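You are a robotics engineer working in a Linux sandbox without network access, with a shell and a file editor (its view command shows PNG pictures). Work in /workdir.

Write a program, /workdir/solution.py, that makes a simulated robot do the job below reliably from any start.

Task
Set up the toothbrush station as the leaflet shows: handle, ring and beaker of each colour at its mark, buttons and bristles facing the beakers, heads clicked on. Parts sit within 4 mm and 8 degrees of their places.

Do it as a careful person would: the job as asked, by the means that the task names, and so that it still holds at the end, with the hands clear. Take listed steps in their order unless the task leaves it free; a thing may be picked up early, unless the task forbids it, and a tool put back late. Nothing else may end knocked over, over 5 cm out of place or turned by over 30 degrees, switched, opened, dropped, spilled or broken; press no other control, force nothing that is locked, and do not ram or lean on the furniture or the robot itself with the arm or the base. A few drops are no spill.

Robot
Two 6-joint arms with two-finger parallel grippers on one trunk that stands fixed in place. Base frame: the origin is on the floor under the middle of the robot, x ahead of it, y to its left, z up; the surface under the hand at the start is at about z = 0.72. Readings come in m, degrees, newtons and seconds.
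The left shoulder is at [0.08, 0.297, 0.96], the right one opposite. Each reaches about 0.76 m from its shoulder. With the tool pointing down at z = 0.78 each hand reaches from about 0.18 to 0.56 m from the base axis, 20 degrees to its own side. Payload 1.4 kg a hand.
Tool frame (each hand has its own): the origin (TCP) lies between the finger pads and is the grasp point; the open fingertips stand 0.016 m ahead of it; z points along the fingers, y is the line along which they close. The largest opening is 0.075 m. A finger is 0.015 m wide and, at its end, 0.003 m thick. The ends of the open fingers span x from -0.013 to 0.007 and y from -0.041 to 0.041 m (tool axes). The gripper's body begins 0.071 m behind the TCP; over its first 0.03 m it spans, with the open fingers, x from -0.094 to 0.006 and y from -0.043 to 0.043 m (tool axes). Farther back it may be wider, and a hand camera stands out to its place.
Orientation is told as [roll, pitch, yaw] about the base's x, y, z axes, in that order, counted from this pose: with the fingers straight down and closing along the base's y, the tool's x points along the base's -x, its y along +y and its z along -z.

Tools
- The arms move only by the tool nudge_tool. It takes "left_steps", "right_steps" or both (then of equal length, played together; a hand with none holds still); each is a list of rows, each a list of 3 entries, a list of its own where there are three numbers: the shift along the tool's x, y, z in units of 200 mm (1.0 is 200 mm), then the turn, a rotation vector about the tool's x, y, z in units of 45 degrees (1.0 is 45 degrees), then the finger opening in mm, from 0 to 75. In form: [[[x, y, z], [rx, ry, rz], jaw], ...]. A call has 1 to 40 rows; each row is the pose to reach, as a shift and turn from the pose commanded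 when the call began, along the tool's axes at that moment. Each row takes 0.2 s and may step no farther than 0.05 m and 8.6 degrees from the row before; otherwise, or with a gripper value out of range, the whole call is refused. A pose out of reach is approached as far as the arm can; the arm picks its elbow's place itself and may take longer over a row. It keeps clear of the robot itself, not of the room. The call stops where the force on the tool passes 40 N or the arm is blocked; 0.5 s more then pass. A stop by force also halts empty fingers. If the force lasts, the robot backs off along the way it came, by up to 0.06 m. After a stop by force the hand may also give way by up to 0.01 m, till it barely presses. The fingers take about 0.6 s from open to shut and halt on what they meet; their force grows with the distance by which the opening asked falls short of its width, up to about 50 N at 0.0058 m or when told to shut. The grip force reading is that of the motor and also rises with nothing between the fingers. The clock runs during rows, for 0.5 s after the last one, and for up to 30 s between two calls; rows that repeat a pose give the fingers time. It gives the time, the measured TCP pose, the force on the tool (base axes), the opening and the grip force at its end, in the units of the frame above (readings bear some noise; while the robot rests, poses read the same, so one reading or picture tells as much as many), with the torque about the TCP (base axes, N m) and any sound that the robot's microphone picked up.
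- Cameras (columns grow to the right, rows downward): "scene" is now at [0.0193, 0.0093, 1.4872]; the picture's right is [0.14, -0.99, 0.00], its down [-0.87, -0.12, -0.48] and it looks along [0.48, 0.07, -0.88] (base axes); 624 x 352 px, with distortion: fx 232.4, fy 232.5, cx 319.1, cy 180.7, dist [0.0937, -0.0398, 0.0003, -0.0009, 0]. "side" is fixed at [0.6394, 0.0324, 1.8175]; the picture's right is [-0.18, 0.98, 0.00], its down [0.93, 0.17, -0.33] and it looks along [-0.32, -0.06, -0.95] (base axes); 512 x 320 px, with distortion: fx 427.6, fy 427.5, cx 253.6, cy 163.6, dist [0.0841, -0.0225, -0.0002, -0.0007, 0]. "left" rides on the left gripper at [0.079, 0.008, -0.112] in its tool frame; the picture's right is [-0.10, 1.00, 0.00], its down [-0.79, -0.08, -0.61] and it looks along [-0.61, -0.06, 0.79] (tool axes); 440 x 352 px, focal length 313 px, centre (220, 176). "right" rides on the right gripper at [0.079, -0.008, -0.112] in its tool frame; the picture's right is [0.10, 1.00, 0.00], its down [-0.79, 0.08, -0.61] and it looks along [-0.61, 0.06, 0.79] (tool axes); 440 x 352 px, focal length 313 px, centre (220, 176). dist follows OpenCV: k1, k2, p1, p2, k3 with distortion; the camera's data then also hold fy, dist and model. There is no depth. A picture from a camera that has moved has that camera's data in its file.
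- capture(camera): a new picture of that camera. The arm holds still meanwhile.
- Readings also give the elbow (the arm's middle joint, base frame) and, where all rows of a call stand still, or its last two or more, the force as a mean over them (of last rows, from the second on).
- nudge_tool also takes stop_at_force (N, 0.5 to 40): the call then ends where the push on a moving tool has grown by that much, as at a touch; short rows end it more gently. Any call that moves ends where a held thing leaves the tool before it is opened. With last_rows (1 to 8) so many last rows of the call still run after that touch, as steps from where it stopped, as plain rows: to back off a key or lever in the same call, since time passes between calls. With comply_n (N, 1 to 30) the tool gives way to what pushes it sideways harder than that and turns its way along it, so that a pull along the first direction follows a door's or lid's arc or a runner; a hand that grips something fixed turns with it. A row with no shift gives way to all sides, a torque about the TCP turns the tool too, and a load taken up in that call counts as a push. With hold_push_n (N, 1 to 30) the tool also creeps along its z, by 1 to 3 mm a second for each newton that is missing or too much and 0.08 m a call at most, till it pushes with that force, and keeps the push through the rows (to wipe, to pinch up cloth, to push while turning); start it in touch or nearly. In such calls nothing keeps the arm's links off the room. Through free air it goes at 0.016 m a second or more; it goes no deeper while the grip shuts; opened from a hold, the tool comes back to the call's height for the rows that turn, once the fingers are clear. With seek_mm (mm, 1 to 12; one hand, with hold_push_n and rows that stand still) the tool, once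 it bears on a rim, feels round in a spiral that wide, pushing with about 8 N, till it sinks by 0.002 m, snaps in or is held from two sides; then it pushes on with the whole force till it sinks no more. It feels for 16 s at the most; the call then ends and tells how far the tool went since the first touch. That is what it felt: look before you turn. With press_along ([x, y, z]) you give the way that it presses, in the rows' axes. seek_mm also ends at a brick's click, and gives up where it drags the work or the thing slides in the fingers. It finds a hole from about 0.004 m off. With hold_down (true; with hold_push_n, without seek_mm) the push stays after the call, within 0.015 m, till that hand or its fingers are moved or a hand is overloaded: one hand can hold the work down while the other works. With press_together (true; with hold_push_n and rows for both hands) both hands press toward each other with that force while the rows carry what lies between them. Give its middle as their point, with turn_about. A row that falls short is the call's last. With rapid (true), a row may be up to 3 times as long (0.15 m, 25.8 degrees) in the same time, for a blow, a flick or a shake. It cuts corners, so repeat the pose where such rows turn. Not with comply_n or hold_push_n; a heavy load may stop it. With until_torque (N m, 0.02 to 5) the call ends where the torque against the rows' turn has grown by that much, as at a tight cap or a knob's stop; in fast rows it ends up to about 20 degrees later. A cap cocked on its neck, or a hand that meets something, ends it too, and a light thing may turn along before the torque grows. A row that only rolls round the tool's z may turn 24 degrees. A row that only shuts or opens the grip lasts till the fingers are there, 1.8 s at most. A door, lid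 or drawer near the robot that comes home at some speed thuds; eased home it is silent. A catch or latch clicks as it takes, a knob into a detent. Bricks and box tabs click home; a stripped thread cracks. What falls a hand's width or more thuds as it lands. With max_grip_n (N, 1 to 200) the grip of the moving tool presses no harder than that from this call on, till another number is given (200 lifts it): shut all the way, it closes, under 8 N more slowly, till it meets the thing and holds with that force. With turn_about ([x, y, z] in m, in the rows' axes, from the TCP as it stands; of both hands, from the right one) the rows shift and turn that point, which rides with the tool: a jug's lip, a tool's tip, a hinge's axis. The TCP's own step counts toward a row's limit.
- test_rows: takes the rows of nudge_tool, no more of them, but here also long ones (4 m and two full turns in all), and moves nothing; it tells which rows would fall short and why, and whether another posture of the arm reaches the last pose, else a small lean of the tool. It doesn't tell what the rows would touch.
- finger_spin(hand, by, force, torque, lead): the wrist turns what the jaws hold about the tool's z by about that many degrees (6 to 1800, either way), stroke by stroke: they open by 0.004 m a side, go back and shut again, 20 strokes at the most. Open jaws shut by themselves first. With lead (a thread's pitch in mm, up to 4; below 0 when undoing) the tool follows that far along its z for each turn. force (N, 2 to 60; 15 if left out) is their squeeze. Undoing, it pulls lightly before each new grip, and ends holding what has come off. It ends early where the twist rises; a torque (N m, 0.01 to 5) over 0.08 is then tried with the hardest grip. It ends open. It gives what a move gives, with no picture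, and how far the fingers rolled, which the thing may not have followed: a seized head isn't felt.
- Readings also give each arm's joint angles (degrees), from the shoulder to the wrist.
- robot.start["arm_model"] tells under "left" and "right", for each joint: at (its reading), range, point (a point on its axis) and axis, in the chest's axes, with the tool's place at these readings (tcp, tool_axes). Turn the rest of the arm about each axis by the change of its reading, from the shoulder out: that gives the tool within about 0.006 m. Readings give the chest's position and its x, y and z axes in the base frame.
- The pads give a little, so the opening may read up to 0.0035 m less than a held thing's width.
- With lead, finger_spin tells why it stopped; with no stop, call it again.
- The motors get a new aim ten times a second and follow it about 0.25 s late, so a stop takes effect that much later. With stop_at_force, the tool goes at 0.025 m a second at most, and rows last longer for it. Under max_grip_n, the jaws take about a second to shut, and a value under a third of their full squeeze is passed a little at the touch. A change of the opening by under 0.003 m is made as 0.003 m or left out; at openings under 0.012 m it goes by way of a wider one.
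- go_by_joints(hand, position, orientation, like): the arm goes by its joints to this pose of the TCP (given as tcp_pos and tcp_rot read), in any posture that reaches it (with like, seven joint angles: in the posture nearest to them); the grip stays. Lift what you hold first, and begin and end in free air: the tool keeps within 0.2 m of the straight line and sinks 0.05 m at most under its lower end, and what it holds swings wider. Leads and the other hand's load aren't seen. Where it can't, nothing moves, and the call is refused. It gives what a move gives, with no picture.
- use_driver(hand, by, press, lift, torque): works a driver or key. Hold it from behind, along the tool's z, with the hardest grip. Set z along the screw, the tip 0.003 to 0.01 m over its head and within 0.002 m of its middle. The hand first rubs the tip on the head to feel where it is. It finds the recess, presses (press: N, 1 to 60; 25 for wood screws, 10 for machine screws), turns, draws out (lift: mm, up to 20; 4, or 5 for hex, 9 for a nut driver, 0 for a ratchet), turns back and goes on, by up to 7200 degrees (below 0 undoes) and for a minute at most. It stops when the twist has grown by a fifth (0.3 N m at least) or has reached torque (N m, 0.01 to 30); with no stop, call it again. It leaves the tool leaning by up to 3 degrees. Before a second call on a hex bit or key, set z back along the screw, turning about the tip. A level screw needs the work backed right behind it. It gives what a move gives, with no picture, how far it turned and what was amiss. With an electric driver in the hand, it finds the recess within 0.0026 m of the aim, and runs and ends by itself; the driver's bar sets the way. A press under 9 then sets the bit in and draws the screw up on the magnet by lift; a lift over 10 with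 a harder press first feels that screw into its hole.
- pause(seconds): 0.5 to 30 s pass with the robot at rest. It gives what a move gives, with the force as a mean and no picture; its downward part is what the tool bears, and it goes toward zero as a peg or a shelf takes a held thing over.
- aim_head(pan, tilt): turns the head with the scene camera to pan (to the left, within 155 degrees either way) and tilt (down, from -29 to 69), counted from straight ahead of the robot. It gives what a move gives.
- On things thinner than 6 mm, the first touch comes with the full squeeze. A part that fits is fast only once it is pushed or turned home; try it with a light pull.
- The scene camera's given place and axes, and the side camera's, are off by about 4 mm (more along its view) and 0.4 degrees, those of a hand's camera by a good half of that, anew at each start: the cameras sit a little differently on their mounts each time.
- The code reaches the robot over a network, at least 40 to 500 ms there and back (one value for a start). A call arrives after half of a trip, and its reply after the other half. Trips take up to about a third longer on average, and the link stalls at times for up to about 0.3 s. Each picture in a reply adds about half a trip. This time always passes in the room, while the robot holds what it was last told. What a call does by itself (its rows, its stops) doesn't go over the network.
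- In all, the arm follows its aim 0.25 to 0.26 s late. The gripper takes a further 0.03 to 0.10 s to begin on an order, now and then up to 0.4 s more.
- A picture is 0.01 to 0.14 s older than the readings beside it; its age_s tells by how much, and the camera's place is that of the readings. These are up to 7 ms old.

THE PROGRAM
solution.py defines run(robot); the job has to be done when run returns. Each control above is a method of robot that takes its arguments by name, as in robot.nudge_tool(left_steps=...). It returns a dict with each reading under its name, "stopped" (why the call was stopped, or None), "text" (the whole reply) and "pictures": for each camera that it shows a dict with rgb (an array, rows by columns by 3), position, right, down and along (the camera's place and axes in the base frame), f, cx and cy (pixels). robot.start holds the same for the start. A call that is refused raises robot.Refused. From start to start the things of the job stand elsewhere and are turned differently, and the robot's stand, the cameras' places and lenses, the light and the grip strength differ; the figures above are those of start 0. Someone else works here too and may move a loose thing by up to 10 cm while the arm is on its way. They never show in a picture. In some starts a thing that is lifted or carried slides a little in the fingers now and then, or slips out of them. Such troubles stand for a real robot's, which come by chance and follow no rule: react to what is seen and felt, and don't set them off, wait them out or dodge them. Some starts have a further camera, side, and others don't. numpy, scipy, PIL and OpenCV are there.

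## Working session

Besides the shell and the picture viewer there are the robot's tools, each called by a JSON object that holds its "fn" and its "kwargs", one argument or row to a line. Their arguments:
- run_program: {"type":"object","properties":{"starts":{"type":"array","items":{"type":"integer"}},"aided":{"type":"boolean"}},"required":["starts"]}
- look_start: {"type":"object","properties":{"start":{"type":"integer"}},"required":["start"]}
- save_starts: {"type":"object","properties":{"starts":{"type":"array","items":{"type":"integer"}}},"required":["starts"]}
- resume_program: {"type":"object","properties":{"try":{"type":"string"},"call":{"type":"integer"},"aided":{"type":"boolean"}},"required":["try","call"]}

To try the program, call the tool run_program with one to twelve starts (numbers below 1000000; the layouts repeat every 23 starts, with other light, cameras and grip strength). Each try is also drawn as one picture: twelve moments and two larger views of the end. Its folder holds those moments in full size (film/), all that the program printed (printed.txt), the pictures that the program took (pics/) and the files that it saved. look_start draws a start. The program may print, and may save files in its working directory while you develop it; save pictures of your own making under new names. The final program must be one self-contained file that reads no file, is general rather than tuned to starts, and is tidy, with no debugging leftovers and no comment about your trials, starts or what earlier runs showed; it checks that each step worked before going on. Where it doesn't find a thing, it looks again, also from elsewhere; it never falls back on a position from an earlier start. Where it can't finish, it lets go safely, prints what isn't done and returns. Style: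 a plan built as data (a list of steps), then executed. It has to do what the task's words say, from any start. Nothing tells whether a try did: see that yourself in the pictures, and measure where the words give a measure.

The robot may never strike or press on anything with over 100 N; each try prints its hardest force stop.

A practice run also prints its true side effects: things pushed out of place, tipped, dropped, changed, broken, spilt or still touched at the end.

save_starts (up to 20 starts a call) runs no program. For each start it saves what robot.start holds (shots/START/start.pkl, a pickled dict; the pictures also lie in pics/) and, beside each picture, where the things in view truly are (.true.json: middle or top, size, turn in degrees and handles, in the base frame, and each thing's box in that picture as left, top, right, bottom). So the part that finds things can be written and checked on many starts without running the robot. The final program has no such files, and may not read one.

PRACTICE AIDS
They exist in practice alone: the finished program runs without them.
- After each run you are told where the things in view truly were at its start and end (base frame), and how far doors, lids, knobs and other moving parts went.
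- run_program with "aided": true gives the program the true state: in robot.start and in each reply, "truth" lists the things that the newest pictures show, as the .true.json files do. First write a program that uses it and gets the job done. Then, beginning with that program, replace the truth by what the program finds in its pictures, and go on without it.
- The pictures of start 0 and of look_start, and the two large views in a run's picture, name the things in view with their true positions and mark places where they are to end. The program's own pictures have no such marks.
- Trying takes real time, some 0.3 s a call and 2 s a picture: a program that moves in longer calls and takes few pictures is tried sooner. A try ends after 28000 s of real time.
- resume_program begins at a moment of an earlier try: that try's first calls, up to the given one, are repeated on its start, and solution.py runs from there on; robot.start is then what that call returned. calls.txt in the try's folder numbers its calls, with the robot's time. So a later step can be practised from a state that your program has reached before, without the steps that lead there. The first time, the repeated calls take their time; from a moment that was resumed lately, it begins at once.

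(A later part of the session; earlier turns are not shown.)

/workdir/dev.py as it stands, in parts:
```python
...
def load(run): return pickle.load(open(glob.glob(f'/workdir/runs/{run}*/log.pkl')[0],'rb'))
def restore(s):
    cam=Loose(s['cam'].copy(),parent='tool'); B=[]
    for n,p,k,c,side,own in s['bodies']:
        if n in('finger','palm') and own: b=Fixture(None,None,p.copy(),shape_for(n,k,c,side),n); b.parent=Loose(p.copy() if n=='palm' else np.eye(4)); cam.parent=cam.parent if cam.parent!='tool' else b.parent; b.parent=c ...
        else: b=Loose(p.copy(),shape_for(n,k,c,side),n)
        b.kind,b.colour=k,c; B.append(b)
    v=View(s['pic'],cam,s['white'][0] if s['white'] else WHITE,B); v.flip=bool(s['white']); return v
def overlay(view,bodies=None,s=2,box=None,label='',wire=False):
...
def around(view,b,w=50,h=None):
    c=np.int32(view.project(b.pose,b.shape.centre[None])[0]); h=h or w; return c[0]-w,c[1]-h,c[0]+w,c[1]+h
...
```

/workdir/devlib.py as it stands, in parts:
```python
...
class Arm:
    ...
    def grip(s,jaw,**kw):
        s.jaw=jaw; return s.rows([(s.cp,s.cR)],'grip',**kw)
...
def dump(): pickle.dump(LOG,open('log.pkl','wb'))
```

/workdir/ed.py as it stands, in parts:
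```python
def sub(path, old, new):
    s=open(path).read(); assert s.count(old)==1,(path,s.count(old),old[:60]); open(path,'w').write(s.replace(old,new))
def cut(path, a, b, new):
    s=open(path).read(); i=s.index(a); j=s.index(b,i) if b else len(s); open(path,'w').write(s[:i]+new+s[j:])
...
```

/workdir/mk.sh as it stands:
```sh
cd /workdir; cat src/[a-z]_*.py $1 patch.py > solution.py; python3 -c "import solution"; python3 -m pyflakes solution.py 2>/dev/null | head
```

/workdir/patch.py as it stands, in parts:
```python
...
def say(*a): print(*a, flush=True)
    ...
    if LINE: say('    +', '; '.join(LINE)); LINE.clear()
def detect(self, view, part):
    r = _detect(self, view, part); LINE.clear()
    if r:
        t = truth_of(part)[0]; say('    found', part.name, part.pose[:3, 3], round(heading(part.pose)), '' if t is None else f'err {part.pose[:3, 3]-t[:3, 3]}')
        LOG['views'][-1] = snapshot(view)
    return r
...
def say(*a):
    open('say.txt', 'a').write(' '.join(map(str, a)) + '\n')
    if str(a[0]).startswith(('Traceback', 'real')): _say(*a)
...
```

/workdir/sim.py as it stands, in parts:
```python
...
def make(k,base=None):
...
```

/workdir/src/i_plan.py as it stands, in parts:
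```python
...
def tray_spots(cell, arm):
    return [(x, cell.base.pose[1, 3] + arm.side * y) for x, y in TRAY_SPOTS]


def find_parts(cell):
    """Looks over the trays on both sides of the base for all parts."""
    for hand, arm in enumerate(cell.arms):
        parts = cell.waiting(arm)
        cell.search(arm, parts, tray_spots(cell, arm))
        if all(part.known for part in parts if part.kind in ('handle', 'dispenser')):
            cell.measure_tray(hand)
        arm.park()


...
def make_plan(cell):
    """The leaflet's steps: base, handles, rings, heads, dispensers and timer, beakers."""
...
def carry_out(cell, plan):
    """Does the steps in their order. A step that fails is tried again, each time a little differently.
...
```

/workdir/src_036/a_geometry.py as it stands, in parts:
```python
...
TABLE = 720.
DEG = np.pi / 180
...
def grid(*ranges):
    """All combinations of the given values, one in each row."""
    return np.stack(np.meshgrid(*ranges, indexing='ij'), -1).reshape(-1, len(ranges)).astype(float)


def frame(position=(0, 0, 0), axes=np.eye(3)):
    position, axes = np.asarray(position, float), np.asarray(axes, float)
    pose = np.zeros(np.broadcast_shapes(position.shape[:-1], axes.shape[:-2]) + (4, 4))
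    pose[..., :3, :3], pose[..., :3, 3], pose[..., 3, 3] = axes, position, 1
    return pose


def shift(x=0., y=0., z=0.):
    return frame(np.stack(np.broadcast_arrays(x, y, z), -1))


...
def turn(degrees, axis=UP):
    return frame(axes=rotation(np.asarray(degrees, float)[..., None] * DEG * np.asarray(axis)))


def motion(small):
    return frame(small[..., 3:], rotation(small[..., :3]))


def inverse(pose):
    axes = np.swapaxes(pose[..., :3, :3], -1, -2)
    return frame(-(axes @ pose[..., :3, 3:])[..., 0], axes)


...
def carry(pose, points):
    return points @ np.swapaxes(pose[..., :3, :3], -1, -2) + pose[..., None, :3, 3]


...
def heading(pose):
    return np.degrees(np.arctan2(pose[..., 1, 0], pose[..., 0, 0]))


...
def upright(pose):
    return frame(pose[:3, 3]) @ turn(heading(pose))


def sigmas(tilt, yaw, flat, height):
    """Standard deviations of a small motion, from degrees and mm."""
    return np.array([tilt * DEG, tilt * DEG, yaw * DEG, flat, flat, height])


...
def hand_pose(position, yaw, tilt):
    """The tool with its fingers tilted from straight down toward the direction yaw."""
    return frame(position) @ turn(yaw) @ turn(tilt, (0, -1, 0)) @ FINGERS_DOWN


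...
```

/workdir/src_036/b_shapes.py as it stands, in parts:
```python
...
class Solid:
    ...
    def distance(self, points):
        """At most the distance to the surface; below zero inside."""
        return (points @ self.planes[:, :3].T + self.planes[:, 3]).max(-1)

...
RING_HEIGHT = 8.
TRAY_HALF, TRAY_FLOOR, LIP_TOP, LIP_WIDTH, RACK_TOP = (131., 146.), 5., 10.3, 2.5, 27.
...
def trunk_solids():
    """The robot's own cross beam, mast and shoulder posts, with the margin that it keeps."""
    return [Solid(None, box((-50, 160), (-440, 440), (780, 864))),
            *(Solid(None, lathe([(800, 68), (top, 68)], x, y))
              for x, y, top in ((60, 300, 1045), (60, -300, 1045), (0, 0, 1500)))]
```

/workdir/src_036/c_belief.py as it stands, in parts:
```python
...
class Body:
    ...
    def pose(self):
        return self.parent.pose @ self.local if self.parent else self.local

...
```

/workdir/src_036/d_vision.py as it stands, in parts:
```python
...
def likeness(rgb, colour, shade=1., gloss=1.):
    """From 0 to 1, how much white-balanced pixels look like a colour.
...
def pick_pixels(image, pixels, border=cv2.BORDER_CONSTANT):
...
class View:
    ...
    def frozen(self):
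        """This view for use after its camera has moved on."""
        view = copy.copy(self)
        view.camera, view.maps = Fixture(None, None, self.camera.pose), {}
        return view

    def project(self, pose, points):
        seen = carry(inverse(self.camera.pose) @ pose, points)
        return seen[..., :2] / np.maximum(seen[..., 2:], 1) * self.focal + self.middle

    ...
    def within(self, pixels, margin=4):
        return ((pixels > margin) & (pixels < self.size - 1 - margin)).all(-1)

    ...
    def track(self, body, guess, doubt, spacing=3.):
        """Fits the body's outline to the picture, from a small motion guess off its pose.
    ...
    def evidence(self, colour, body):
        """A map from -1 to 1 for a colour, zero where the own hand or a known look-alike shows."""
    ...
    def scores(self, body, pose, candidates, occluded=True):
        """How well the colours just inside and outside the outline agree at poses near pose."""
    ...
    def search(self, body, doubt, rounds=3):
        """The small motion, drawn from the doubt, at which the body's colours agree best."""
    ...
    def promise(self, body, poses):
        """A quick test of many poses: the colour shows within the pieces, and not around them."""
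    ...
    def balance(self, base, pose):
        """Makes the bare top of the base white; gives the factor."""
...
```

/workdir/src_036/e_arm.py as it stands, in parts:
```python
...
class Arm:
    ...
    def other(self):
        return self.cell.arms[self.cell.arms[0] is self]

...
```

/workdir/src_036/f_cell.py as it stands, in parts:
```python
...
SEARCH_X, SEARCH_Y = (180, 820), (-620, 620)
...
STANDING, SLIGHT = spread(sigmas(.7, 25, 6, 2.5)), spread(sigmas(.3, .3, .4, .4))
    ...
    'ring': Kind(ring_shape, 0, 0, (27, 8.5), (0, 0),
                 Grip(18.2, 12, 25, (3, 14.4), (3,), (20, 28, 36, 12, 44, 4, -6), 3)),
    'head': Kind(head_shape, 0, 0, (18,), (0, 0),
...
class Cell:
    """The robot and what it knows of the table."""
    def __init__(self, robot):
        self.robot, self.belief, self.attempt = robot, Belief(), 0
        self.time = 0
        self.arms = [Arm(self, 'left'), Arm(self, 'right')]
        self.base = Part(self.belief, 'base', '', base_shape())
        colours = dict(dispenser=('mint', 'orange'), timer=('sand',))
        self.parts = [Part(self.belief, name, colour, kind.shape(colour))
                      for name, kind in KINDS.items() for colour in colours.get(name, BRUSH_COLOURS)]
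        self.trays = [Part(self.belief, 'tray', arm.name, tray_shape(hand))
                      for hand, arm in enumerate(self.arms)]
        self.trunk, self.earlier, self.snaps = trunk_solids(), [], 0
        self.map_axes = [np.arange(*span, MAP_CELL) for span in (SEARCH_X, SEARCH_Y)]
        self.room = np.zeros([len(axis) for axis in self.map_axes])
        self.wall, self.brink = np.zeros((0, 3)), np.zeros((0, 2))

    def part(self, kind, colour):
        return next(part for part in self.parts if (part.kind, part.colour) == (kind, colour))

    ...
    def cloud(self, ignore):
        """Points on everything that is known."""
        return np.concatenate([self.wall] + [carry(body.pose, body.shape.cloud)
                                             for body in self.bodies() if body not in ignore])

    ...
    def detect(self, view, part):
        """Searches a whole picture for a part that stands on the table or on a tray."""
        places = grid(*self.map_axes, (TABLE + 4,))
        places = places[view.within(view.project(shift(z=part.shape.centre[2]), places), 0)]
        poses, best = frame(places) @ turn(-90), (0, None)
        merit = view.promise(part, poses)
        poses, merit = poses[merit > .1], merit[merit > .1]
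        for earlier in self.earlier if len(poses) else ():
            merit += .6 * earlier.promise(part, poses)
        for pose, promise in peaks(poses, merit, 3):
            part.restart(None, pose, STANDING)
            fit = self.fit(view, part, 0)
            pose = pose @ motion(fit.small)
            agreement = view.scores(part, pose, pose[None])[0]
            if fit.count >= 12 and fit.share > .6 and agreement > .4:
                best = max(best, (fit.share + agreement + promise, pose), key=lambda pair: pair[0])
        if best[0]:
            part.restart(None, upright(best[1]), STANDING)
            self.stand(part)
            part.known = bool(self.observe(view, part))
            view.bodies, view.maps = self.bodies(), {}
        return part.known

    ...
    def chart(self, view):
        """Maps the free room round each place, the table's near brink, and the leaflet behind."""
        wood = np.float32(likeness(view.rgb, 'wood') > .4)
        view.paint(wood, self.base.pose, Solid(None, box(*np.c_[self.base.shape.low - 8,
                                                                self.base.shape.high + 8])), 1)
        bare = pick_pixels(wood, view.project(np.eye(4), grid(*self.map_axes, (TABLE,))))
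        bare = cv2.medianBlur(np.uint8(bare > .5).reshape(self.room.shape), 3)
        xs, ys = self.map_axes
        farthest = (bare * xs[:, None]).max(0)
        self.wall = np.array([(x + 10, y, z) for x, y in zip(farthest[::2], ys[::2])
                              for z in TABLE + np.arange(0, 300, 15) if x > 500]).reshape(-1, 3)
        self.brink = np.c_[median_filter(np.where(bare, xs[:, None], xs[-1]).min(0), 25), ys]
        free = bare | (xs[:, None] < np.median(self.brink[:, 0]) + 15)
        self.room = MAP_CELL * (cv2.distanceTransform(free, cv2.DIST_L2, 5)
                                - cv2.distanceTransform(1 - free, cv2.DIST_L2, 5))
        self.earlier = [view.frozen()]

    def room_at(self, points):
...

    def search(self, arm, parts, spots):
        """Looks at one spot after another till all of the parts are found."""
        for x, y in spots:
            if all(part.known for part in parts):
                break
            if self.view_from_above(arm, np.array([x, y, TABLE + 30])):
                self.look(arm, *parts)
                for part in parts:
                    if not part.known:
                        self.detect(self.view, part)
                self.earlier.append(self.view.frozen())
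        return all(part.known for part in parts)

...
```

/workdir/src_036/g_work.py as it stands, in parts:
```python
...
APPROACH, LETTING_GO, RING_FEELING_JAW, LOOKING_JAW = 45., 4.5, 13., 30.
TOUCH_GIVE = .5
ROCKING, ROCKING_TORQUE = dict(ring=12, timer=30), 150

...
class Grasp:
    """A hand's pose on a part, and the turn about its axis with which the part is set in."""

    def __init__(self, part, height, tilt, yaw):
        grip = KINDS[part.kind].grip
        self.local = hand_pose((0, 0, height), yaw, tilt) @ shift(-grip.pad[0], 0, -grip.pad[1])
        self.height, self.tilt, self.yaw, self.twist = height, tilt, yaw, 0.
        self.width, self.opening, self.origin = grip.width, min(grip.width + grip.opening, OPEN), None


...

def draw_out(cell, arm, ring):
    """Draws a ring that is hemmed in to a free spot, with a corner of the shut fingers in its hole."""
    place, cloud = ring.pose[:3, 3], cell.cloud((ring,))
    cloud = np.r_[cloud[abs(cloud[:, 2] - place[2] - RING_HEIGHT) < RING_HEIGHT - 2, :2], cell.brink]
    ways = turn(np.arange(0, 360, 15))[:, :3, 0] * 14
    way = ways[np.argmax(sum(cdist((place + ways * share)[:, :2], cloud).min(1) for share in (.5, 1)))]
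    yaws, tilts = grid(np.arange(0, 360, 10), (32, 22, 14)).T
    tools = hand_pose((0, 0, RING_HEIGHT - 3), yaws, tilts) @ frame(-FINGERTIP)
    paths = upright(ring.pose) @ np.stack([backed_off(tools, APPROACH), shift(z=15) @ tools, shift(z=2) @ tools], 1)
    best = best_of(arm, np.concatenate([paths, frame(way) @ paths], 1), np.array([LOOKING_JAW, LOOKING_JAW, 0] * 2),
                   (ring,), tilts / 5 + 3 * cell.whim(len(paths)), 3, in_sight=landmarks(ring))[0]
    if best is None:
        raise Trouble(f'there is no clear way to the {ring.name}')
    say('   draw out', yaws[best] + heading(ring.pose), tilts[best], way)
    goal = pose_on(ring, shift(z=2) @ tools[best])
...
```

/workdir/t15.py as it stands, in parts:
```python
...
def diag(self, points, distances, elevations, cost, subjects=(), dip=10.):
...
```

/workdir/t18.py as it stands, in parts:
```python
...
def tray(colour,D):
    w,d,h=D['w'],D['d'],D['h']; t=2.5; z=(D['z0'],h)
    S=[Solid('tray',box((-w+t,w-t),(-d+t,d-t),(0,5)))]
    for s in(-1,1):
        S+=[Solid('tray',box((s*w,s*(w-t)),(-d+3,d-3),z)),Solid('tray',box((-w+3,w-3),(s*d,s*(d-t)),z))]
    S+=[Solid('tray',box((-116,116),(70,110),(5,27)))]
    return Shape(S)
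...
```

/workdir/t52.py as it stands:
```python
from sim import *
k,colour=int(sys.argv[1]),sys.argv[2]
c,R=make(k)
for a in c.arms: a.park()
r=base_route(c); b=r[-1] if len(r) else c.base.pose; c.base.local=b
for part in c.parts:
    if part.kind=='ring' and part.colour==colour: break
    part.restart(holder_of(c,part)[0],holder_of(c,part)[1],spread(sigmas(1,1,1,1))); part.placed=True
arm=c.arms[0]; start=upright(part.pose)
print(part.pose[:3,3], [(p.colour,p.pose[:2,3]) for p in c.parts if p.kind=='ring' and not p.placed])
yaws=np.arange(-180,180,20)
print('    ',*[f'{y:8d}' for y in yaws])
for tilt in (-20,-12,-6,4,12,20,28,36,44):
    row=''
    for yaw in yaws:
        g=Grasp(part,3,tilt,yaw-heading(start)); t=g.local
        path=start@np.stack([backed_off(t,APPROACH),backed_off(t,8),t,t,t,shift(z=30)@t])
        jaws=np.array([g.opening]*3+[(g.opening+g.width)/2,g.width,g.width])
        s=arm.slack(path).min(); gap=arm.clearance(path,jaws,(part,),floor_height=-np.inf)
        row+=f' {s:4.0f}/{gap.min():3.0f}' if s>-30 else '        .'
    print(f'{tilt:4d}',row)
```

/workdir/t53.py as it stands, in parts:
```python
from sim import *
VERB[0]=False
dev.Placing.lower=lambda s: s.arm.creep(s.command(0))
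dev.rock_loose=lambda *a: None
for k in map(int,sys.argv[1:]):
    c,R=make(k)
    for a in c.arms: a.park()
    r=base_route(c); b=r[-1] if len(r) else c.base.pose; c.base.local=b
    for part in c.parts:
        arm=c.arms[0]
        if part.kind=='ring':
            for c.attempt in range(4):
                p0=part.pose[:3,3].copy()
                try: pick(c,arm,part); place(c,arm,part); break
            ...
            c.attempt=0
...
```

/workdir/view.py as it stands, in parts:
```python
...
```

View /workdir/v/a.png

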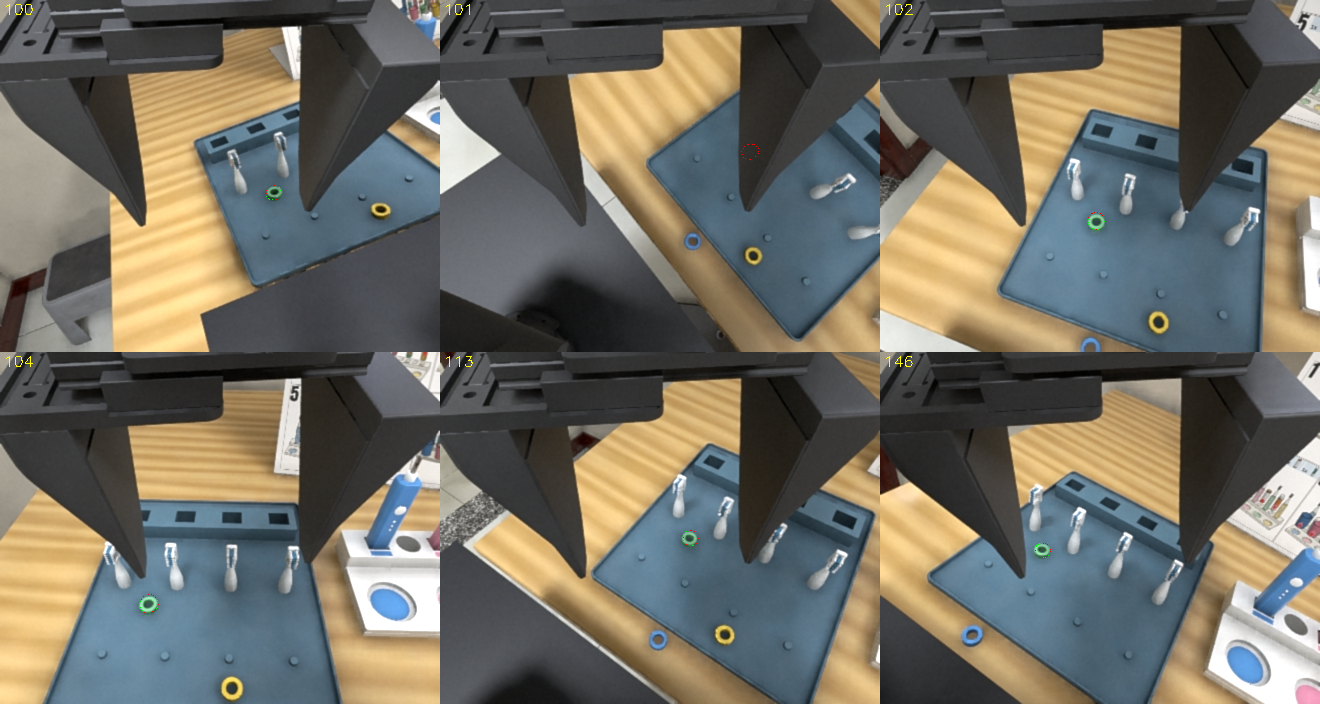

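```bash
cd /workdir && cat ed.py && python3 - <<'E'
from ed import *
sub(F,"self.trunk, self.earlier, self.snaps = trunk_solids(), [], 0","self.trunk, self.snaps = trunk_solids(), 0\n        self.view, self.first_view = None, None")
sub(F,'''    def detect(self, view, part):
        """Searches a whole picture for a part that stands on the table or on a tray."""''','''    def detect(self, view, part, earlier=()):
        """Searches a whole picture for a part that stands on the table or on a tray.

        Earlier views help to tell it from look-alikes; they have to be from after it was last moved.
        """''')
sub(F,'''        for earlier in self.earlier if len(poses) else ():
            merit += .6 * earlier.promise(part, poses)''','''        for other in earlier if len(poses) else ():
            merit += .6 * other.promise(part, poses)''')
sub(F,"        self.earlier = [view.frozen()]\n","        self.first_view = view.frozen()\n")
sub(F,"def search(self, arm, parts, spots):","def search(self, arm, parts, spots, earlier=()):")
sub(F,"                        self.detect(self.view, part)\n                self.earlier.append(self.view.frozen())","                        self.detect(self.view, part, earlier)\n                earlier += (self.view.frozen(),)")
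sub(I,"cell.search(arm, parts, tray_spots(cell, arm))","cell.search(arm, parts, tray_spots(cell, arm), (cell.first_view,))")
sub(F,"(20, 28, 36, 12, 44, 4, -6), 3)","(20, 28, 36, 12, 44, 4, -6, -18), 3)")
sub(G,'''        self.local = hand_pose((0, 0, height), yaw, tilt) @ shift(-grip.pad[0], 0, -grip.pad[1])''','''        across = grip.pad[0] if tilt > 0 else HEEL
        self.local = hand_pose((0, 0, height), yaw, tilt) @ shift(-across, 0, -grip.pad[1])''')
sub(G,"TOUCH_GIVE = .5\n","TOUCH_GIVE, HEEL = .5, -2.\n")
sub(G,'''    """A hand's pose on a part, and the turn about its axis with which the part is set in."""''','''    """A hand's pose on a part, and the turn about its axis with which the part is set in.

    A hand that is tilted backward takes the part with the heel of its pads, which is then lowest.
    """''')
E
sed -i 's/def detect(self, view, part):/def detect(self, view, part, *a):/; s/r = _detect(self, view, part); LINE/r = _detect(self, view, part, *a); LINE/' patch.py
sed -i 's/for tilt in (-20,-12,-6,4,12,20,28,36,44)/for tilt in (-24,-18,-12,-6,4,12,20,28)/' t52.py
python3 t52.py 18 blue; python3 t53.py 0 18 12 19
```

```text
def sub(path, old, new):
    s=open(path).read(); assert s.count(old)==1,(path,s.count(old),old[:60]); open(path,'w').write(s.replace(old,new))
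def cut(path, a, b, new):
    s=open(path).read(); i=s.index(a); j=s.index(b,i) if b else len(s); open(path,'w').write(s[:i]+new+s[j:])
A,B,C,D,E,F,G,H,I=['/workdir/src/'+n+'.py' for n in 'a_geometry b_shapes c_belief d_vision e_arm f_cell g_work h_base i_plan'.split()]
[225. 268. 720.] [('blue', array([225., 268.])), ('pink', array([335., 190.])), ('green', array([250., 322.])), ('yellow', array([262., 231.]))]
         -180     -160     -140     -120     -100      -80      -60      -40      -20        0       20       40       60       80      100      120      140      160
 -24         .   -5/-123    6/-123   17/-123   27/-25   36/ -2   42/ -2   41/ -2   39/ -2   39/ -1   42/ -2   42/ -2   35/ -2   26/ -2   16/-25    5/-123   -7/-123        .
 -18         .   -4/-122    6/-122   15/-104   24/-18   31/ -2   37/ -2   41/ -2   43/ -2   43/ -1   41/ -2   36/ -2   30/ -2   23/ -2   14/-18    5/-104   -6/-122        .
 -12         .  -10/-118    6/-118   13/-104   20/-10   27/ -2   32/ -2   35/ -2   37/ -4   37/-11   35/-15   31/ -2   26/ -2   20/ -2   13/-10    5/-104  -13/-118        .
  -6         .  -16/-119    7/-119   13/-85   18/ -2   23/ -2   27/ -2   29/ -6   31/-42   31/-43   29/-43   26/-33   22/ -2   17/ -2   12/ -2    6/-85  -19/-119        .
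   4         .  -25/-109   -2/-106   13/-66   15/ -2   18/ -2   19/ -2   21/-43   21/-88   21/-90   21/-89   19/-70   17/-28   15/ -2   13/ -2   -4/-66  -27/-106        .
  12         .        .  -12/-77    8/-47   15/ -2   14/ -2   14/-19   13/-81   13/-118   13/-126   13/-120   14/-107   14/-67   15/ -2    6/ -2  -14/-47        .        .
  20         .        .  -21/-43   -3/-25   16/ -2   12/ -1    9/-42    6/-117    5/-137    5/-180    6/-117    9/-117   12/-93   15/ -1   -4/ -2  -22/-25        .        .
  28         .        .  -28/ -7  -12/ -2    5/ -2   11/ -1    5/-63   -0/-123   -3/-159   -3/-177    0/-125    6/-123   12/-107    4/ -1  -14/ -2  -29/ -2        .        .
0 ['bring t20 y263>93', 'pring t20 y390>90', 'gring t20 y110>90', 'yring t28 y42>72']
18 ['NOGRASP', 'NOGRASP', 'bring t-18 y426>156', 'pring t20 y213>93', 'NOGRASP', 'gring t-6 y126>196', 'gring t28 y80>90', 'yring t36 y177>67']
12 ['bring t20 y81>91', 'pring t20 y180>450', 'gring t20 y-101>89', 'yring t28 y-162>88']
19 ['bring t12 y-140>90', 'pring t12 y94>94', 'gring t20 y-135>95', 'yring t28 y-20>90']
```

```bash
cd /workdir && cat > t57.py <<'E'
from sim import *
c,R=make(18); part=c.part('ring','blue'); arm=c.arms[0]; start=upright(part.pose)
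cl=c.cloud((arm.palm,*arm.fingers,part))
print(TRAY_HALF,LIP_TOP,LIP_WIDTH,TRAY_FLOOR,c.trays[0].pose[:3,3], c.brink[0])
for tilt in (-30,-24,-18,-12):
  for pad in (3,0,-2,-4):
    t=start@hand_pose((0,0,3),0-heading(start),tilt)@shift(-pad,0,-14.4)
    f=arm.fingers[0].shape; P=t@shift(0,9.1); pts=carry(inverse(P),cl)
    d=np.min([s.distance(pts) for s in f.solids],0); k=d.argmin()
    print(tilt,pad,round(d[k],1),cl[k],'lowest',carry(P,f.corners)[:,2].min().round(1), 'tipx', carry(P,f.solids[0].points[:4])[:,0])
E
python3 t57.py; sed -n '/def hand_pose/,/^$/p' src/a_geometry.py
```

```text
(131.0, 146.0) 10.3 2.5 5.0 [380. 265. 720.] [ 195. -620.]
-30 3 -1.2 [234.  278.4 730.3] lowest 718.7 tipx [222.23 222.14 231.83 232.04]
-30 0 -1.2 [234.  278.4 730.3] lowest 720.2 tipx [219.63 219.54 229.23 229.45]
-30 -2 -1.2 [234.  278.4 730.3] lowest 721.2 tipx [217.9  217.81 227.5  227.71]
-30 -4 -1.2 [234.  278.4 730.3] lowest 722.2 tipx [216.17 216.08 225.77 225.98]
-24 3 -1.2 [234.  278.4 730.3] lowest 719.5 tipx [222.08 221.99 232.23 232.46]
-24 0 -1.2 [234.  278.4 730.3] lowest 720.7 tipx [219.34 219.24 229.49 229.71]
-24 -2 -1.2 [234.  278.4 730.3] lowest 721.5 tipx [217.51 217.42 227.66 227.89]
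-24 -4 -1.2 [234.  278.4 730.3] lowest 722.3 tipx [215.68 215.59 225.83 226.06]
-18 3 -1.2 [234.  278.4 730.3] lowest 720.3 tipx [221.96 221.86 232.55 232.78]
-18 0 -1.2 [234.  278.4 730.3] lowest 721.2 tipx [219.1  219.01 229.69 229.93]
-18 -2 -1.2 [234.  278.4 730.3] lowest 721.8 tipx [217.2  217.11 227.79 228.03]
-18 -4 -1.2 [234.  278.4 730.3] lowest 722.4 tipx [215.3  215.2  225.89 226.13]
-12 3 -1.2 [234.  278.4 730.3] lowest 721.1 tipx [221.87 221.77 232.78 233.03]
-12 0 -1.2 [234.  278.4 730.3] lowest 721.7 tipx [218.94 218.84 229.85 230.09]
-12 -2 -1.2 [234.  278.4 730.3] lowest 722.1 tipx [216.98 216.88 227.89 228.14]
-12 -4 -1.2 [234.  278.4 730.3] lowest 722.5 tipx [215.02 214.93 225.94 226.18]
def hand_pose(position, yaw, tilt):
    """The tool with its fingers tilted from straight down toward the direction yaw."""
    return frame(position) @ turn(yaw) @ turn(tilt, (0, -1, 0)) @ FINGERS_DOWN
```

```bash
cd /workdir && cat > t58.py <<'E'
from dev import *
L=load('037_start317'); ims=[]
for k in (65,85):
    v=restore(L['views'][k]); b=[b for b in v.bodies if b.name=='blue ring'][0]
    print(k,b.pose[:3,3])
    g=v.search(b,STANDING); f=v.track(b,g,STANDING); print(g[3:],g[:3]/DEG,f.small[3:],f.count,f.share, v.scores(b,b.pose,(b.pose@motion(g))[None]))
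    G=grid(np.arange(-12,13,1.),np.arange(-12,13,1.),(0,)); sc=v.scores(b,b.pose,b.pose@frame(G)); print(G[sc.argmax()],sc.max())
    bx=around(v,b,50)
    ims.append(overlay(v,[b],s=4,box=bx)); e=np.uint8((v.evidence('blue',b)+1)*127)[bx[1]:bx[3],bx[0]:bx[2]][::-1,::-1]
    ims.append(cv2.cvtColor(cv2.resize(e,None,fx=4,fy=4),cv2.COLOR_GRAY2BGR))
cv2.imwrite('v/a.png',tiles(ims,4))
E
rm -f v/a.png; python3 t58.py
```

```text
65 [210.66 278.35 721.08]
[ 1.95  4.61 -1.93] [ -1.33   0.57 -63.1 ] [ 3.16  4.01 -0.55] 34 0.9117647058823529 [-0.17]
[6. 4. 0.] -0.41270894270676833
85 [216.3  285.94 720.11]
[-0.12  0.96 -2.78] [ -0.26   0.25 -71.08] [-0.15  0.07  0.15] 34 0.8529411764705882 [-0.29]
[3. 0. 0.] -0.5352475459759052
```

View /workdir/v/a.png

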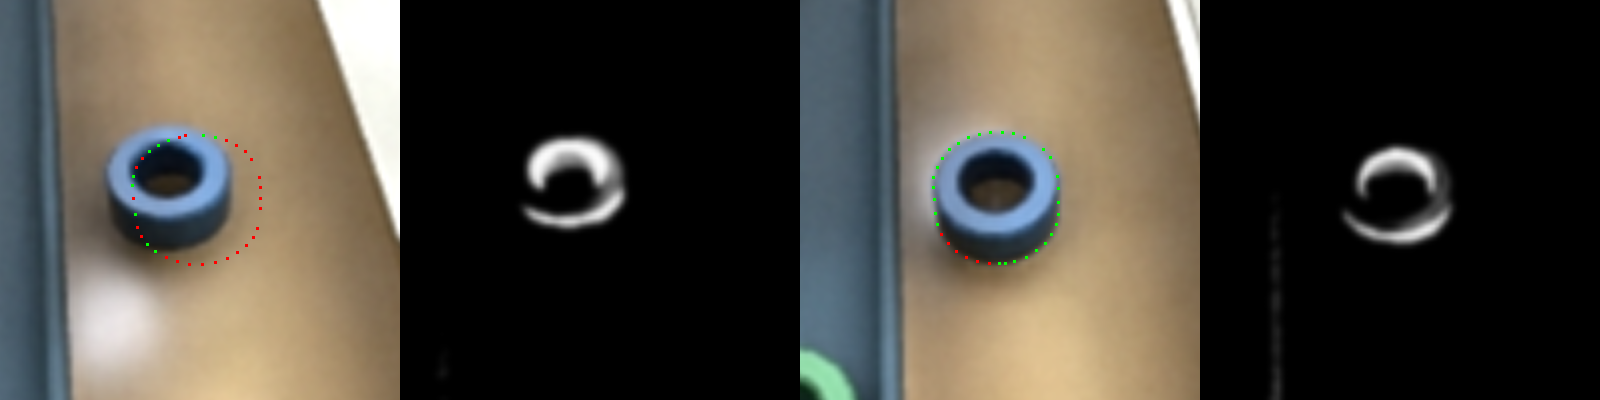

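```bash
cd /workdir && grep -h -o -E "(blue|pink|green|yellow) (ring|handle|beaker) MISS" runs/0{28,37}_*/say.txt | sort | uniq -c; cat > t59.py <<'E'
from dev import *
a=np.radians(np.arange(0,360,20)); circ=np.c_[np.cos(a),np.sin(a),0*a]
def hsv(c): return cv2.cvtColor(np.float32(c).reshape(-1,1,3),cv2.COLOR_RGB2HSV).reshape(-1,3)
ALL=[]
for d in sorted(glob.glob('runs/028_*')+glob.glob('runs/037_*')):
    L=load(d[5:]); T,S,W=[],[],[]
    for s in L['views'][1:]:
        if not s['white'] or not any(b[0]=='blue ring' and b[1][2,3]<730 for b in s['bodies']): continue
        P=[b[1] for b in s['bodies'] if b[0]=='blue ring'][0]
        if np.linalg.norm(P[:3,3]-s['cam'][:3,3])>420: continue
        v=restore(s); b=[b for b in v.bodies if b.name=='blue ring'][0]
        if not v.within(v.project(P,np.zeros((1,3))),30).all(): continue
        f=v.track(b,np.zeros(6),np.diag(sigmas(.5,1,1.5,1)**2))
        if f.count<14 or f.share<.8: continue
        P=P@motion(f.small)
        T.append(np.median(hsv(pick_pixels(v.rgb,v.project(P,circ*7.6+[0,0,8]))),0))
        W.append(np.median(hsv(pick_pixels(v.rgb,v.project(P,circ*26))),0))
    if T:
        T,W=np.array(T),np.array(W); ALL.append((T,W))
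        print(d[5:],len(T),'ring H %.0f-%.0f S %.2f-%.2f V %.2f-%.2f'%tuple(np.c_[T.min(0),T.max(0)].ravel()),'| tray H %.0f-%.0f S %.2f-%.2f V %.2f-%.2f'%tuple(np.c_[W.min(0),W.max(0)].ravel()))
pickle.dump(ALL,open('/tmp/blue.pkl','wb'))
E
python3 t59.py
```

```text
     26 blue beaker MISS
     73 blue handle MISS
     22 blue ring MISS
     70 green beaker MISS
     52 green handle MISS
      4 green ring MISS
     15 pink beaker MISS
     12 pink handle MISS
      7 pink ring MISS
     11 yellow beaker MISS
     38 yellow handle MISS
      7 yellow ring MISS
028_start115 9 ring H 210-212 S 0.53-0.55 V 0.60-1.05 | tray H 204-205 S 0.31-0.34 V 0.50-0.68
028_start116 5 ring H 211-211 S 0.53-0.60 V 0.67-0.90 | tray H 203-204 S 0.32-0.33 V 0.44-0.58
028_start117 8 ring H 210-212 S 0.55-0.57 V 0.59-1.01 | tray H 205-206 S 0.34-0.35 V 0.46-0.67
028_start118 1 ring H 209-209 S 0.46-0.46 V 1.01-1.01 | tray H 202-202 S 0.25-0.25 V 0.65-0.65
028_start121 5 ring H 210-212 S 0.53-0.57 V 0.69-1.01 | tray H 205-206 S 0.33-0.34 V 0.51-0.65
028_start125 9 ring H 210-213 S 0.52-0.56 V 0.76-1.11 | tray H 205-206 S 0.34-0.36 V 0.55-0.76
028_start127 6 ring H 210-212 S 0.54-0.58 V 0.65-0.92 | tray H 204-206 S 0.33-0.35 V 0.43-0.56
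028_start129 9 ring H 210-212 S 0.55-0.59 V 0.71-1.05 | tray H 204-205 S 0.34-0.36 V 0.49-0.67
028_start130 7 ring H 211-211 S 0.55-0.58 V 0.69-1.03 | tray H 204-204 S 0.32-0.34 V 0.56-0.65
028_start132 9 ring H 211-212 S 0.53-0.57 V 0.62-0.79 | tray H 201-203 S 0.31-0.33 V 0.44-0.50
028_start134 5 ring H 210-211 S 0.56-0.62 V 0.79-1.00 | tray H 203-205 S 0.35-0.36 V 0.50-0.66
028_start137 12 ring H 211-214 S 0.46-0.59 V 0.66-1.05 | tray H 204-205 S 0.31-0.34 V 0.45-0.66
037_start302 2 ring H 211-212 S 0.57-0.57 V 0.69-0.83 | tray H 203-204 S 0.33-0.35 V 0.47-0.51
037_start303 6 ring H 211-213 S 0.54-0.55 V 0.63-0.97 | tray H 206-207 S 0.30-0.34 V 0.54-0.67
037_start304 14 ring H 210-213 S 0.45-0.53 V 0.48-0.95 | tray H 204-205 S 0.28-0.30 V 0.43-0.62
037_start306 10 ring H 212-213 S 0.53-0.56 V 0.61-0.87 | tray H 204-205 S 0.33-0.35 V 0.46-0.55
037_start307 9 ring H 210-212 S 0.52-0.55 V 0.71-0.96 | tray H 203-204 S 0.31-0.33 V 0.53-0.65
037_start308 2 ring H 210-210 S 0.54-0.56 V 0.86-0.90 | tray H 203-203 S 0.33-0.33 V 0.56-0.58
037_start310 4 ring H 211-212 S 0.51-0.56 V 0.55-0.85 | tray H 203-203 S 0.31-0.33 V 0.38-0.54
037_start315 5 ring H 211-211 S 0.54-0.59 V 1.06-1.31 | tray H 204-205 S 0.33-0.35 V 0.63-0.83
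037_start316 9 ring H 210-212 S 0.54-0.58 V 0.72-1.00 | tray H 204-205 S 0.34-0.35 V 0.52-0.67
037_start317 32 ring H 211-215 S 0.32-0.61 V 0.50-1.03 | tray H 35-204 S 0.32-0.47 V 0.43-0.77
037_start319 5 ring H 211-212 S 0.53-0.56 V 0.62-0.97 | tray H 204-205 S 0.32-0.34 V 0.44-0.63
037_start320 5 ring H 210-212 S 0.53-0.55 V 0.75-1.04 | tray H 204-205 S 0.31-0.34 V 0.49-0.66
```

```bash
cd /workdir && python3 - <<'E'
from ed import *
sub(F,"(20, 28, 36, 12, 44, 4, -6, -18), 3)","(20, 28, 36, 12, 44, 4, -6), 3)")
sub(G,'''        across = grip.pad[0] if tilt > 0 else HEEL
        self.local = hand_pose((0, 0, height), yaw, tilt) @ shift(-across, 0, -grip.pad[1])''','''        self.local = hand_pose((0, 0, height), yaw, tilt) @ shift(-grip.pad[0], 0, -grip.pad[1])''')
sub(G,"TOUCH_GIVE, HEEL = .5, -2.\n","TOUCH_GIVE = .5\n")
sub(G,'''    """A hand's pose on a part, and the turn about its axis with which the part is set in.

    A hand that is tilted backward takes the part with the heel of its pads, which is then lowest.
    """''','''    """A hand's pose on a part, and the turn about its axis with which the part is set in."""''')
cut(G,"def draw_out(","    yaws, tilts = grid(",'''def way_out(cell, ring):
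    """The short shift that takes a ring farthest from its neighbours, but not to the table's brink."""
    place, cloud = ring.pose[:3, 3], cell.cloud((ring,))
    cloud = cloud[abs(cloud[:, 2] - place[2] - RING_HEIGHT) < RING_HEIGHT - 2, :2]
    ways = turn(np.arange(0, 360, 15))[:, :3, 0] * 14

    def room(points):
        to_brink = points[:, 0] - np.interp(points[:, 1], cell.brink[:, 1], cell.brink[:, 0])
        return np.minimum(cdist(points[:, :2], cloud).min(1), 2.5 * to_brink)

    return ways[np.argmax(room(place + ways / 2) + room(place + ways))]


def draw_out(cell, arm, ring):
    """Draws a ring that is hemmed in to a free spot, with a corner of the shut fingers in its hole."""
    way = way_out(cell, ring)
''')
E
python3 t53.py 18; cat > t60.py <<'E'
# brink estimates from the logged overviews
from dev import *
for d in ['037_start317','037_start303','037_start304','028_start115','028_start134','037_start306','037_start320']:
    L=load(d); s=L['views'][0]; 
    v=restore(s); b=[b for b in v.bodies if b.name=='base'][0]; v.camera.parent=None
    v.balance(b,b.pose)
    wood=np.float32(likeness(v.rgb,'wood')>.4); ax=[np.arange(*sp,5.) for sp in (SEARCH_X,SEARCH_Y)]
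    bare=pick_pixels(wood,v.project(np.eye(4),grid(*ax,(TABLE,)))); bare=cv2.medianBlur(np.uint8(bare>.5).reshape(len(ax[0]),-1),3)
    br=median_filter(np.where(bare,ax[0][:,None],ax[0][-1]).min(0),25)
    hs=[bb[1][0,3] for bb in L['views'][8]['bodies'] if 'handle' in bb[0]]
    print(d,np.round(np.mean(hs)) if hs else None,br[::12].astype(int))
E
python3 t60.py
```

```text
18 ['NOGRASP', 'NOGRASP', 'bring t-6 y426>156', 'pring t20 y213>93', 'NOGRASP', 'gring t-6 y126>196', 'gring t28 y80>90', 'yring t36 y177>67']
037_start317 465.0 [185 185 190 195 195 195 195 190 190 195 195 195 195 195 190 190 190 190 190 190 815]
037_start303 518.0 [230 230 230 230 230 225 225 225 225 225 225 225 225 225 225 225 225 225 225 815 815]
037_start304 566.0 [815 815 285 285 285 285 255 255 255 255 255 255 255 285 285 285 285 285 285 285 285]
028_start115 475.0 [190 195 200 200 200 200 200 195 195 195 195 195 195 190 190 190 190 190 185 180 180]
028_start134 514.0 [815 815 235 235 235 235 230 230 230 230 230 230 230 230 230 230 230 235 235 235 235]
037_start306 571.0 [275 275 275 275 275 270 250 245 245 245 245 245 245 245 275 275 275 280 280 280 280]
037_start320 572.0 [290 290 290 290 290 280 260 260 260 260 260 260 285 290 290 290 290 290 290 290 290]
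```

```bash
cd /workdir && cat > exp39.py <<'E'


_lead = lead_base
_state = dict(done=False)
def lead_base(arm, base, grip, route):
    if not _state['done']:
        _state['done'] = True
        orig = arm.follow
        def follow(commands, jaw=None, **o):
            arm.follow = orig
            h = len(commands)//2
            orig(commands[:h])
            held, arm.held = arm.held, None
            orig([arm.command]*6, 70)
            orig([arm.command]*4, 0)
            say('   induced', arm.width, arm.pose[:3, 3])
            arm.held = held
            return orig(commands[h:])
        arm.follow = follow
    _lead(arm, base, grip, route)
def run(robot):
    cell = Cell(robot)
    carry_out(cell, make_plan(cell)[:3])
E
sh mk.sh exp39.py
```

```text
(no output)
```

{"fn": "run_program", "kwargs": {
  "starts": [308,302,317],
  "aided": true
}}

```text
start 308: the program ran to its end; ended at 157 s after 71 calls; force stops 0; side effects: none; picture: runs/039_start308/film.png
truly, at the start (base frame, m): toothbrush station base middle [0.505, 0.104, 0.737], turned -100.0 degrees; blue brush handle middle [0.62, 0.384, 0.796], turned -90.0 degrees; blue marker ring middle [0.44, 0.446, 0.729], turned -90.0 degrees; pink brush handle middle [0.62, 0.508, 0.796], turned -90.0 degrees; pink marker ring middle [0.402, 0.349, 0.729], turned -89.0 degrees; green brush handle middle [0.62, 0.322, 0.796], turned -90.0 degrees; green marker ring middle [0.483, 0.485, 0.729], turned 25.0 degrees; yellow brush handle middle [0.62, 0.446, 0.796], turned -90.0 degrees; yellow marker ring middle [0.468, 0.401, 0.729], turned -70.0 degrees; blue rinsing beaker middle [0.535, -0.27, 0.764], turned -90.0 degrees; pink rinsing beaker middle [0.44, -0.16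, 0.764], turned -90.0 degrees; green rinsing beaker middle [0.535, -0.16, 0.764], turned -90.0 degrees; yellow rinsing beaker middle [0.44, -0.27, 0.764], turned -90.0 degrees; mint toothpaste dispenser middle [0.628, -0.29, 0.779], turned -90.0 degrees; sand timer middle [0.628, -0.215, 0.766], turned -90.0 degrees; orange toothpaste dispenser middle [0.628, -0.14, 0.779], turned -90.0 degrees
truly, at the end (base frame, m): toothbrush station base middle [0.444, 0.102, 0.737], turned -89.0 degrees; blue brush handle middle [0.62, 0.384, 0.796], turned -90.0 degrees; blue marker ring middle [0.44, 0.446, 0.729], turned -90.0 degrees; pink brush handle middle [0.62, 0.508, 0.796], turned -90.0 degrees; pink marker ring middle [0.402, 0.349, 0.729], turned -89.0 degrees; green brush handle middle [0.62, 0.322, 0.796], turned -90.0 degrees; green marker ring middle [0.483, 0.485, 0.729], turned 25.0 degrees; yellow brush handle middle [0.62, 0.446, 0.796], turned -90.0 degrees; yellow marker ring middle [0.468, 0.401, 0.729], turned -70.0 degrees; blue rinsing beaker middle [0.535, -0.27, 0.764], turned -90.0 degrees; pink rinsing beaker middle [0.44, -0.16, 0.764], turned -90.0 degrees; green rinsing beaker middle [0.535, -0.16, 0.764], turned -90.0 degrees; yellow rinsing beaker middle [0.44, -0.27, 0.764], turned -90.0 degrees; mint toothpaste dispenser middle [0.628, -0.29, 0.779], turned -90.0 degrees; sand timer middle [0.628, -0.215, 0.766], turned -90.0 degrees; orange toothpaste dispenser middle [0.628, -0.14, 0.779], turned -90.0 degrees
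real 180s cpu 11s

start 302: the program ran to its end; ended at 153 s after 66 calls; force stops 0; side effects: none; picture: runs/039_start302/film.png
truly, at the start (base frame, m): toothbrush station base middle [0.532, 0.045, 0.737], turned 61.0 degrees; blue brush handle middle [0.62, 0.334, 0.796], turned -90.0 degrees; blue marker ring middle [0.4, 0.42, 0.729], turned 125.0 degrees; pink brush handle middle [0.62, 0.458, 0.796], turned -90.0 degrees; pink marker ring middle [0.483, 0.262, 0.729], turned -115.0 degrees; green brush handle middle [0.62, 0.272, 0.796], turned -90.0 degrees; green marker ring middle [0.491, 0.45, 0.729], turned 93.0 degrees; yellow brush handle middle [0.62, 0.396, 0.796], turned -90.0 degrees; yellow marker ring middle [0.411, 0.328, 0.729], turned -18.0 degrees; blue rinsing beaker middle [0.526, -0.319, 0.764], turned -92.0 degrees; pink rinsing beaker middle [0.434, -0.206, 0.764], turned -92.0 degrees; green rinsing beaker middle [0.529, -0.209, 0.764], turned -92.0 degrees; yellow rinsing beaker middle [0.431, -0.316, 0.764], turned -92.0 degrees; mint toothpaste dispenser middle [0.619, -0.341, 0.779], turned -92.0 degrees; sand timer middle [0.621, -0.267, 0.766], turned -92.0 degrees; orange toothpaste dispenser middle [0.623, -0.192, 0.779], turned -92.0 degrees
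truly, at the end (base frame, m): toothbrush station base middle [0.45, 0.053, 0.737], turned -89.0 degrees; blue brush handle middle [0.62, 0.334, 0.796], turned -90.0 degrees; blue marker ring middle [0.4, 0.42, 0.729], turned 125.0 degrees; pink brush handle middle [0.62, 0.458, 0.796], turned -90.0 degrees; green brush handle middle [0.62, 0.272, 0.796], turned -90.0 degrees; green marker ring middle [0.491, 0.45, 0.729], turned 93.0 degrees; yellow brush handle middle [0.62, 0.396, 0.796], turned -90.0 degrees; yellow marker ring middle [0.411, 0.328, 0.729], turned -18.0 degrees; blue rinsing beaker middle [0.526, -0.319, 0.764], turned -92.0 degrees; pink rinsing beaker middle [0.434, -0.206, 0.764], turned -92.0 degrees; green rinsing beaker middle [0.529, -0.209, 0.764], turned -92.0 degrees; yellow rinsing beaker middle [0.431, -0.316, 0.764], turned -92.0 degrees; mint toothpaste dispenser middle [0.619, -0.341, 0.779], turned -92.0 degrees; sand timer middle [0.621, -0.267, 0.766], turned -92.0 degrees; orange toothpaste dispenser middle [0.623, -0.192, 0.779], turned -92.0 degrees; brush head middle [0.523, 0.458, 0.76], turned -90.0 degrees
real 176s cpu 10s

start 317: the program ran to its end; ended at 180 s after 83 calls; force stops 0; side effects: none; picture: runs/039_start317/film.png
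truly, at the start (base frame, m): toothbrush station base middle [0.438, -0.055, 0.737], turned -90.0 degrees; blue brush handle middle [0.47, 0.234, 0.796], turned -90.0 degrees; blue marker ring middle [0.225, 0.268, 0.724], turned -156.0 degrees; pink brush handle middle [0.47, 0.358, 0.796], turned -90.0 degrees; pink marker ring middle [0.335, 0.19, 0.729], turned 117.0 degrees; green brush handle middle [0.47, 0.172, 0.796], turned -90.0 degrees; green marker ring middle [0.25, 0.322, 0.729], turned -126.0 degrees; yellow brush handle middle [0.47, 0.296, 0.796], turned -90.0 degrees; yellow marker ring middle [0.262, 0.231, 0.729], turned 93.0 degrees; blue rinsing beaker middle [0.385, -0.42, 0.764], turned -90.0 degrees; pink rinsing beaker middle [0.29, -0.31, 0.764], turned -90.0 degrees; green rinsing beaker middle [0.385, -0.31, 0.764], turned -90.0 degrees; yellow rinsing beaker middle [0.29, -0.42, 0.764], turned -90.0 degrees; mint toothpaste dispenser middle [0.478, -0.44, 0.779], turned -90.0 degrees; sand timer middle [0.478, -0.365, 0.766], turned -90.0 degrees; orange toothpaste dispenser middle [0.478, -0.29, 0.779], turned -90.0 degrees
truly, at the end (base frame, m): toothbrush station base middle [0.406, -0.041, 0.737], turned -89.0 degrees; blue brush handle middle [0.47, 0.234, 0.796], turned -90.0 degrees; blue marker ring middle [0.225, 0.268, 0.724], turned -156.0 degrees; pink brush handle middle [0.47, 0.358, 0.796], turned -90.0 degrees; pink marker ring middle [0.335, 0.19, 0.729], turned 117.0 degrees; green brush handle middle [0.47, 0.172, 0.796], turned -90.0 degrees; green marker ring middle [0.25, 0.322, 0.729], turned -126.0 degrees; yellow brush handle middle [0.47, 0.296, 0.796], turned -90.0 degrees; yellow marker ring middle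 [0.262, 0.231, 0.729], turned 93.0 degrees; blue rinsing beaker middle [0.385, -0.42, 0.764], turned -90.0 degrees; pink rinsing beaker middle [0.29, -0.31, 0.764], turned -90.0 degrees; green rinsing beaker middle [0.385, -0.31, 0.764], turned -90.0 degrees; yellow rinsing beaker middle [0.29, -0.42, 0.764], turned -90.0 degrees; mint toothpaste dispenser middle [0.478, -0.44, 0.779], turned -90.0 degrees; sand timer middle [0.478, -0.365, 0.766], turned -90.0 degrees; orange toothpaste dispenser middle [0.478, -0.29, 0.779], turned -90.0 degrees
real 203s cpu 12s
```

```bash
cd /workdir && for s in 308 302 317; do echo "-- $s"; grep -E "base grip|width|carried|set |^!|Not done|induced|SOUND" runs/039_start$s/say.txt; done
cat > exp40.py <<'E'


def run(robot):
    cell = Cell(robot)
    carry_out(cell, make_plan(cell)[:11])
E
sh mk.sh exp40.py
```

```text
-- 308
   base grip left 44.0 [8] 12 12 [460.  90.] -89.99999999999999
   width 43.9
   induced 0.0 [565.2  73.6 809. ]
! turn the base to the front the base slipped out of the fingers #45
   base grip left 44.0 [8] 11 11 [460.  90.] -89.99999999999999
   width 43.9
   carried [455.1  92.  725.4] -89.84032069308914 0.9817653984404362 43.9
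   set [456.   95.2 720.9] -90.35154424255157 0.4316303197633706
-- 302
   base grip left 44.0 [0] 53 53 [460.  50.] -89.99999999999999
   width 43.9
   induced 0.0 [525.   71.2 811.7]
! turn the base to the front the base slipped out of the fingers #39
   base grip left 44.0 [0] 33 33 [460.  50.] -89.99999999999999
   width 43.9
   carried [455.4  54.5 731.1] -89.38515168778213 1.4453239325399792 43.7
   set [455.6  54.4 727.8] -89.14889145854812 0.20273559132590427
-- 317
   base grip right 44.0 [1] 10 10 [380. -50.] -89.99999999999999
   width 43.8
   induced 0.0 [485.3 -46.6 808.6]
! turn the base to the front the base slipped out of the fingers #57
   base grip right 44.0 [1] 7 7 [400. -40.] -89.99999999999999
   width 43.8
   carried [399.8 -40.8 725.7] -89.94115632359092 0.21260223644001394 43.8
   set [398.9 -40.9 720.2] -89.76605292482222 0.1916249650136622
```

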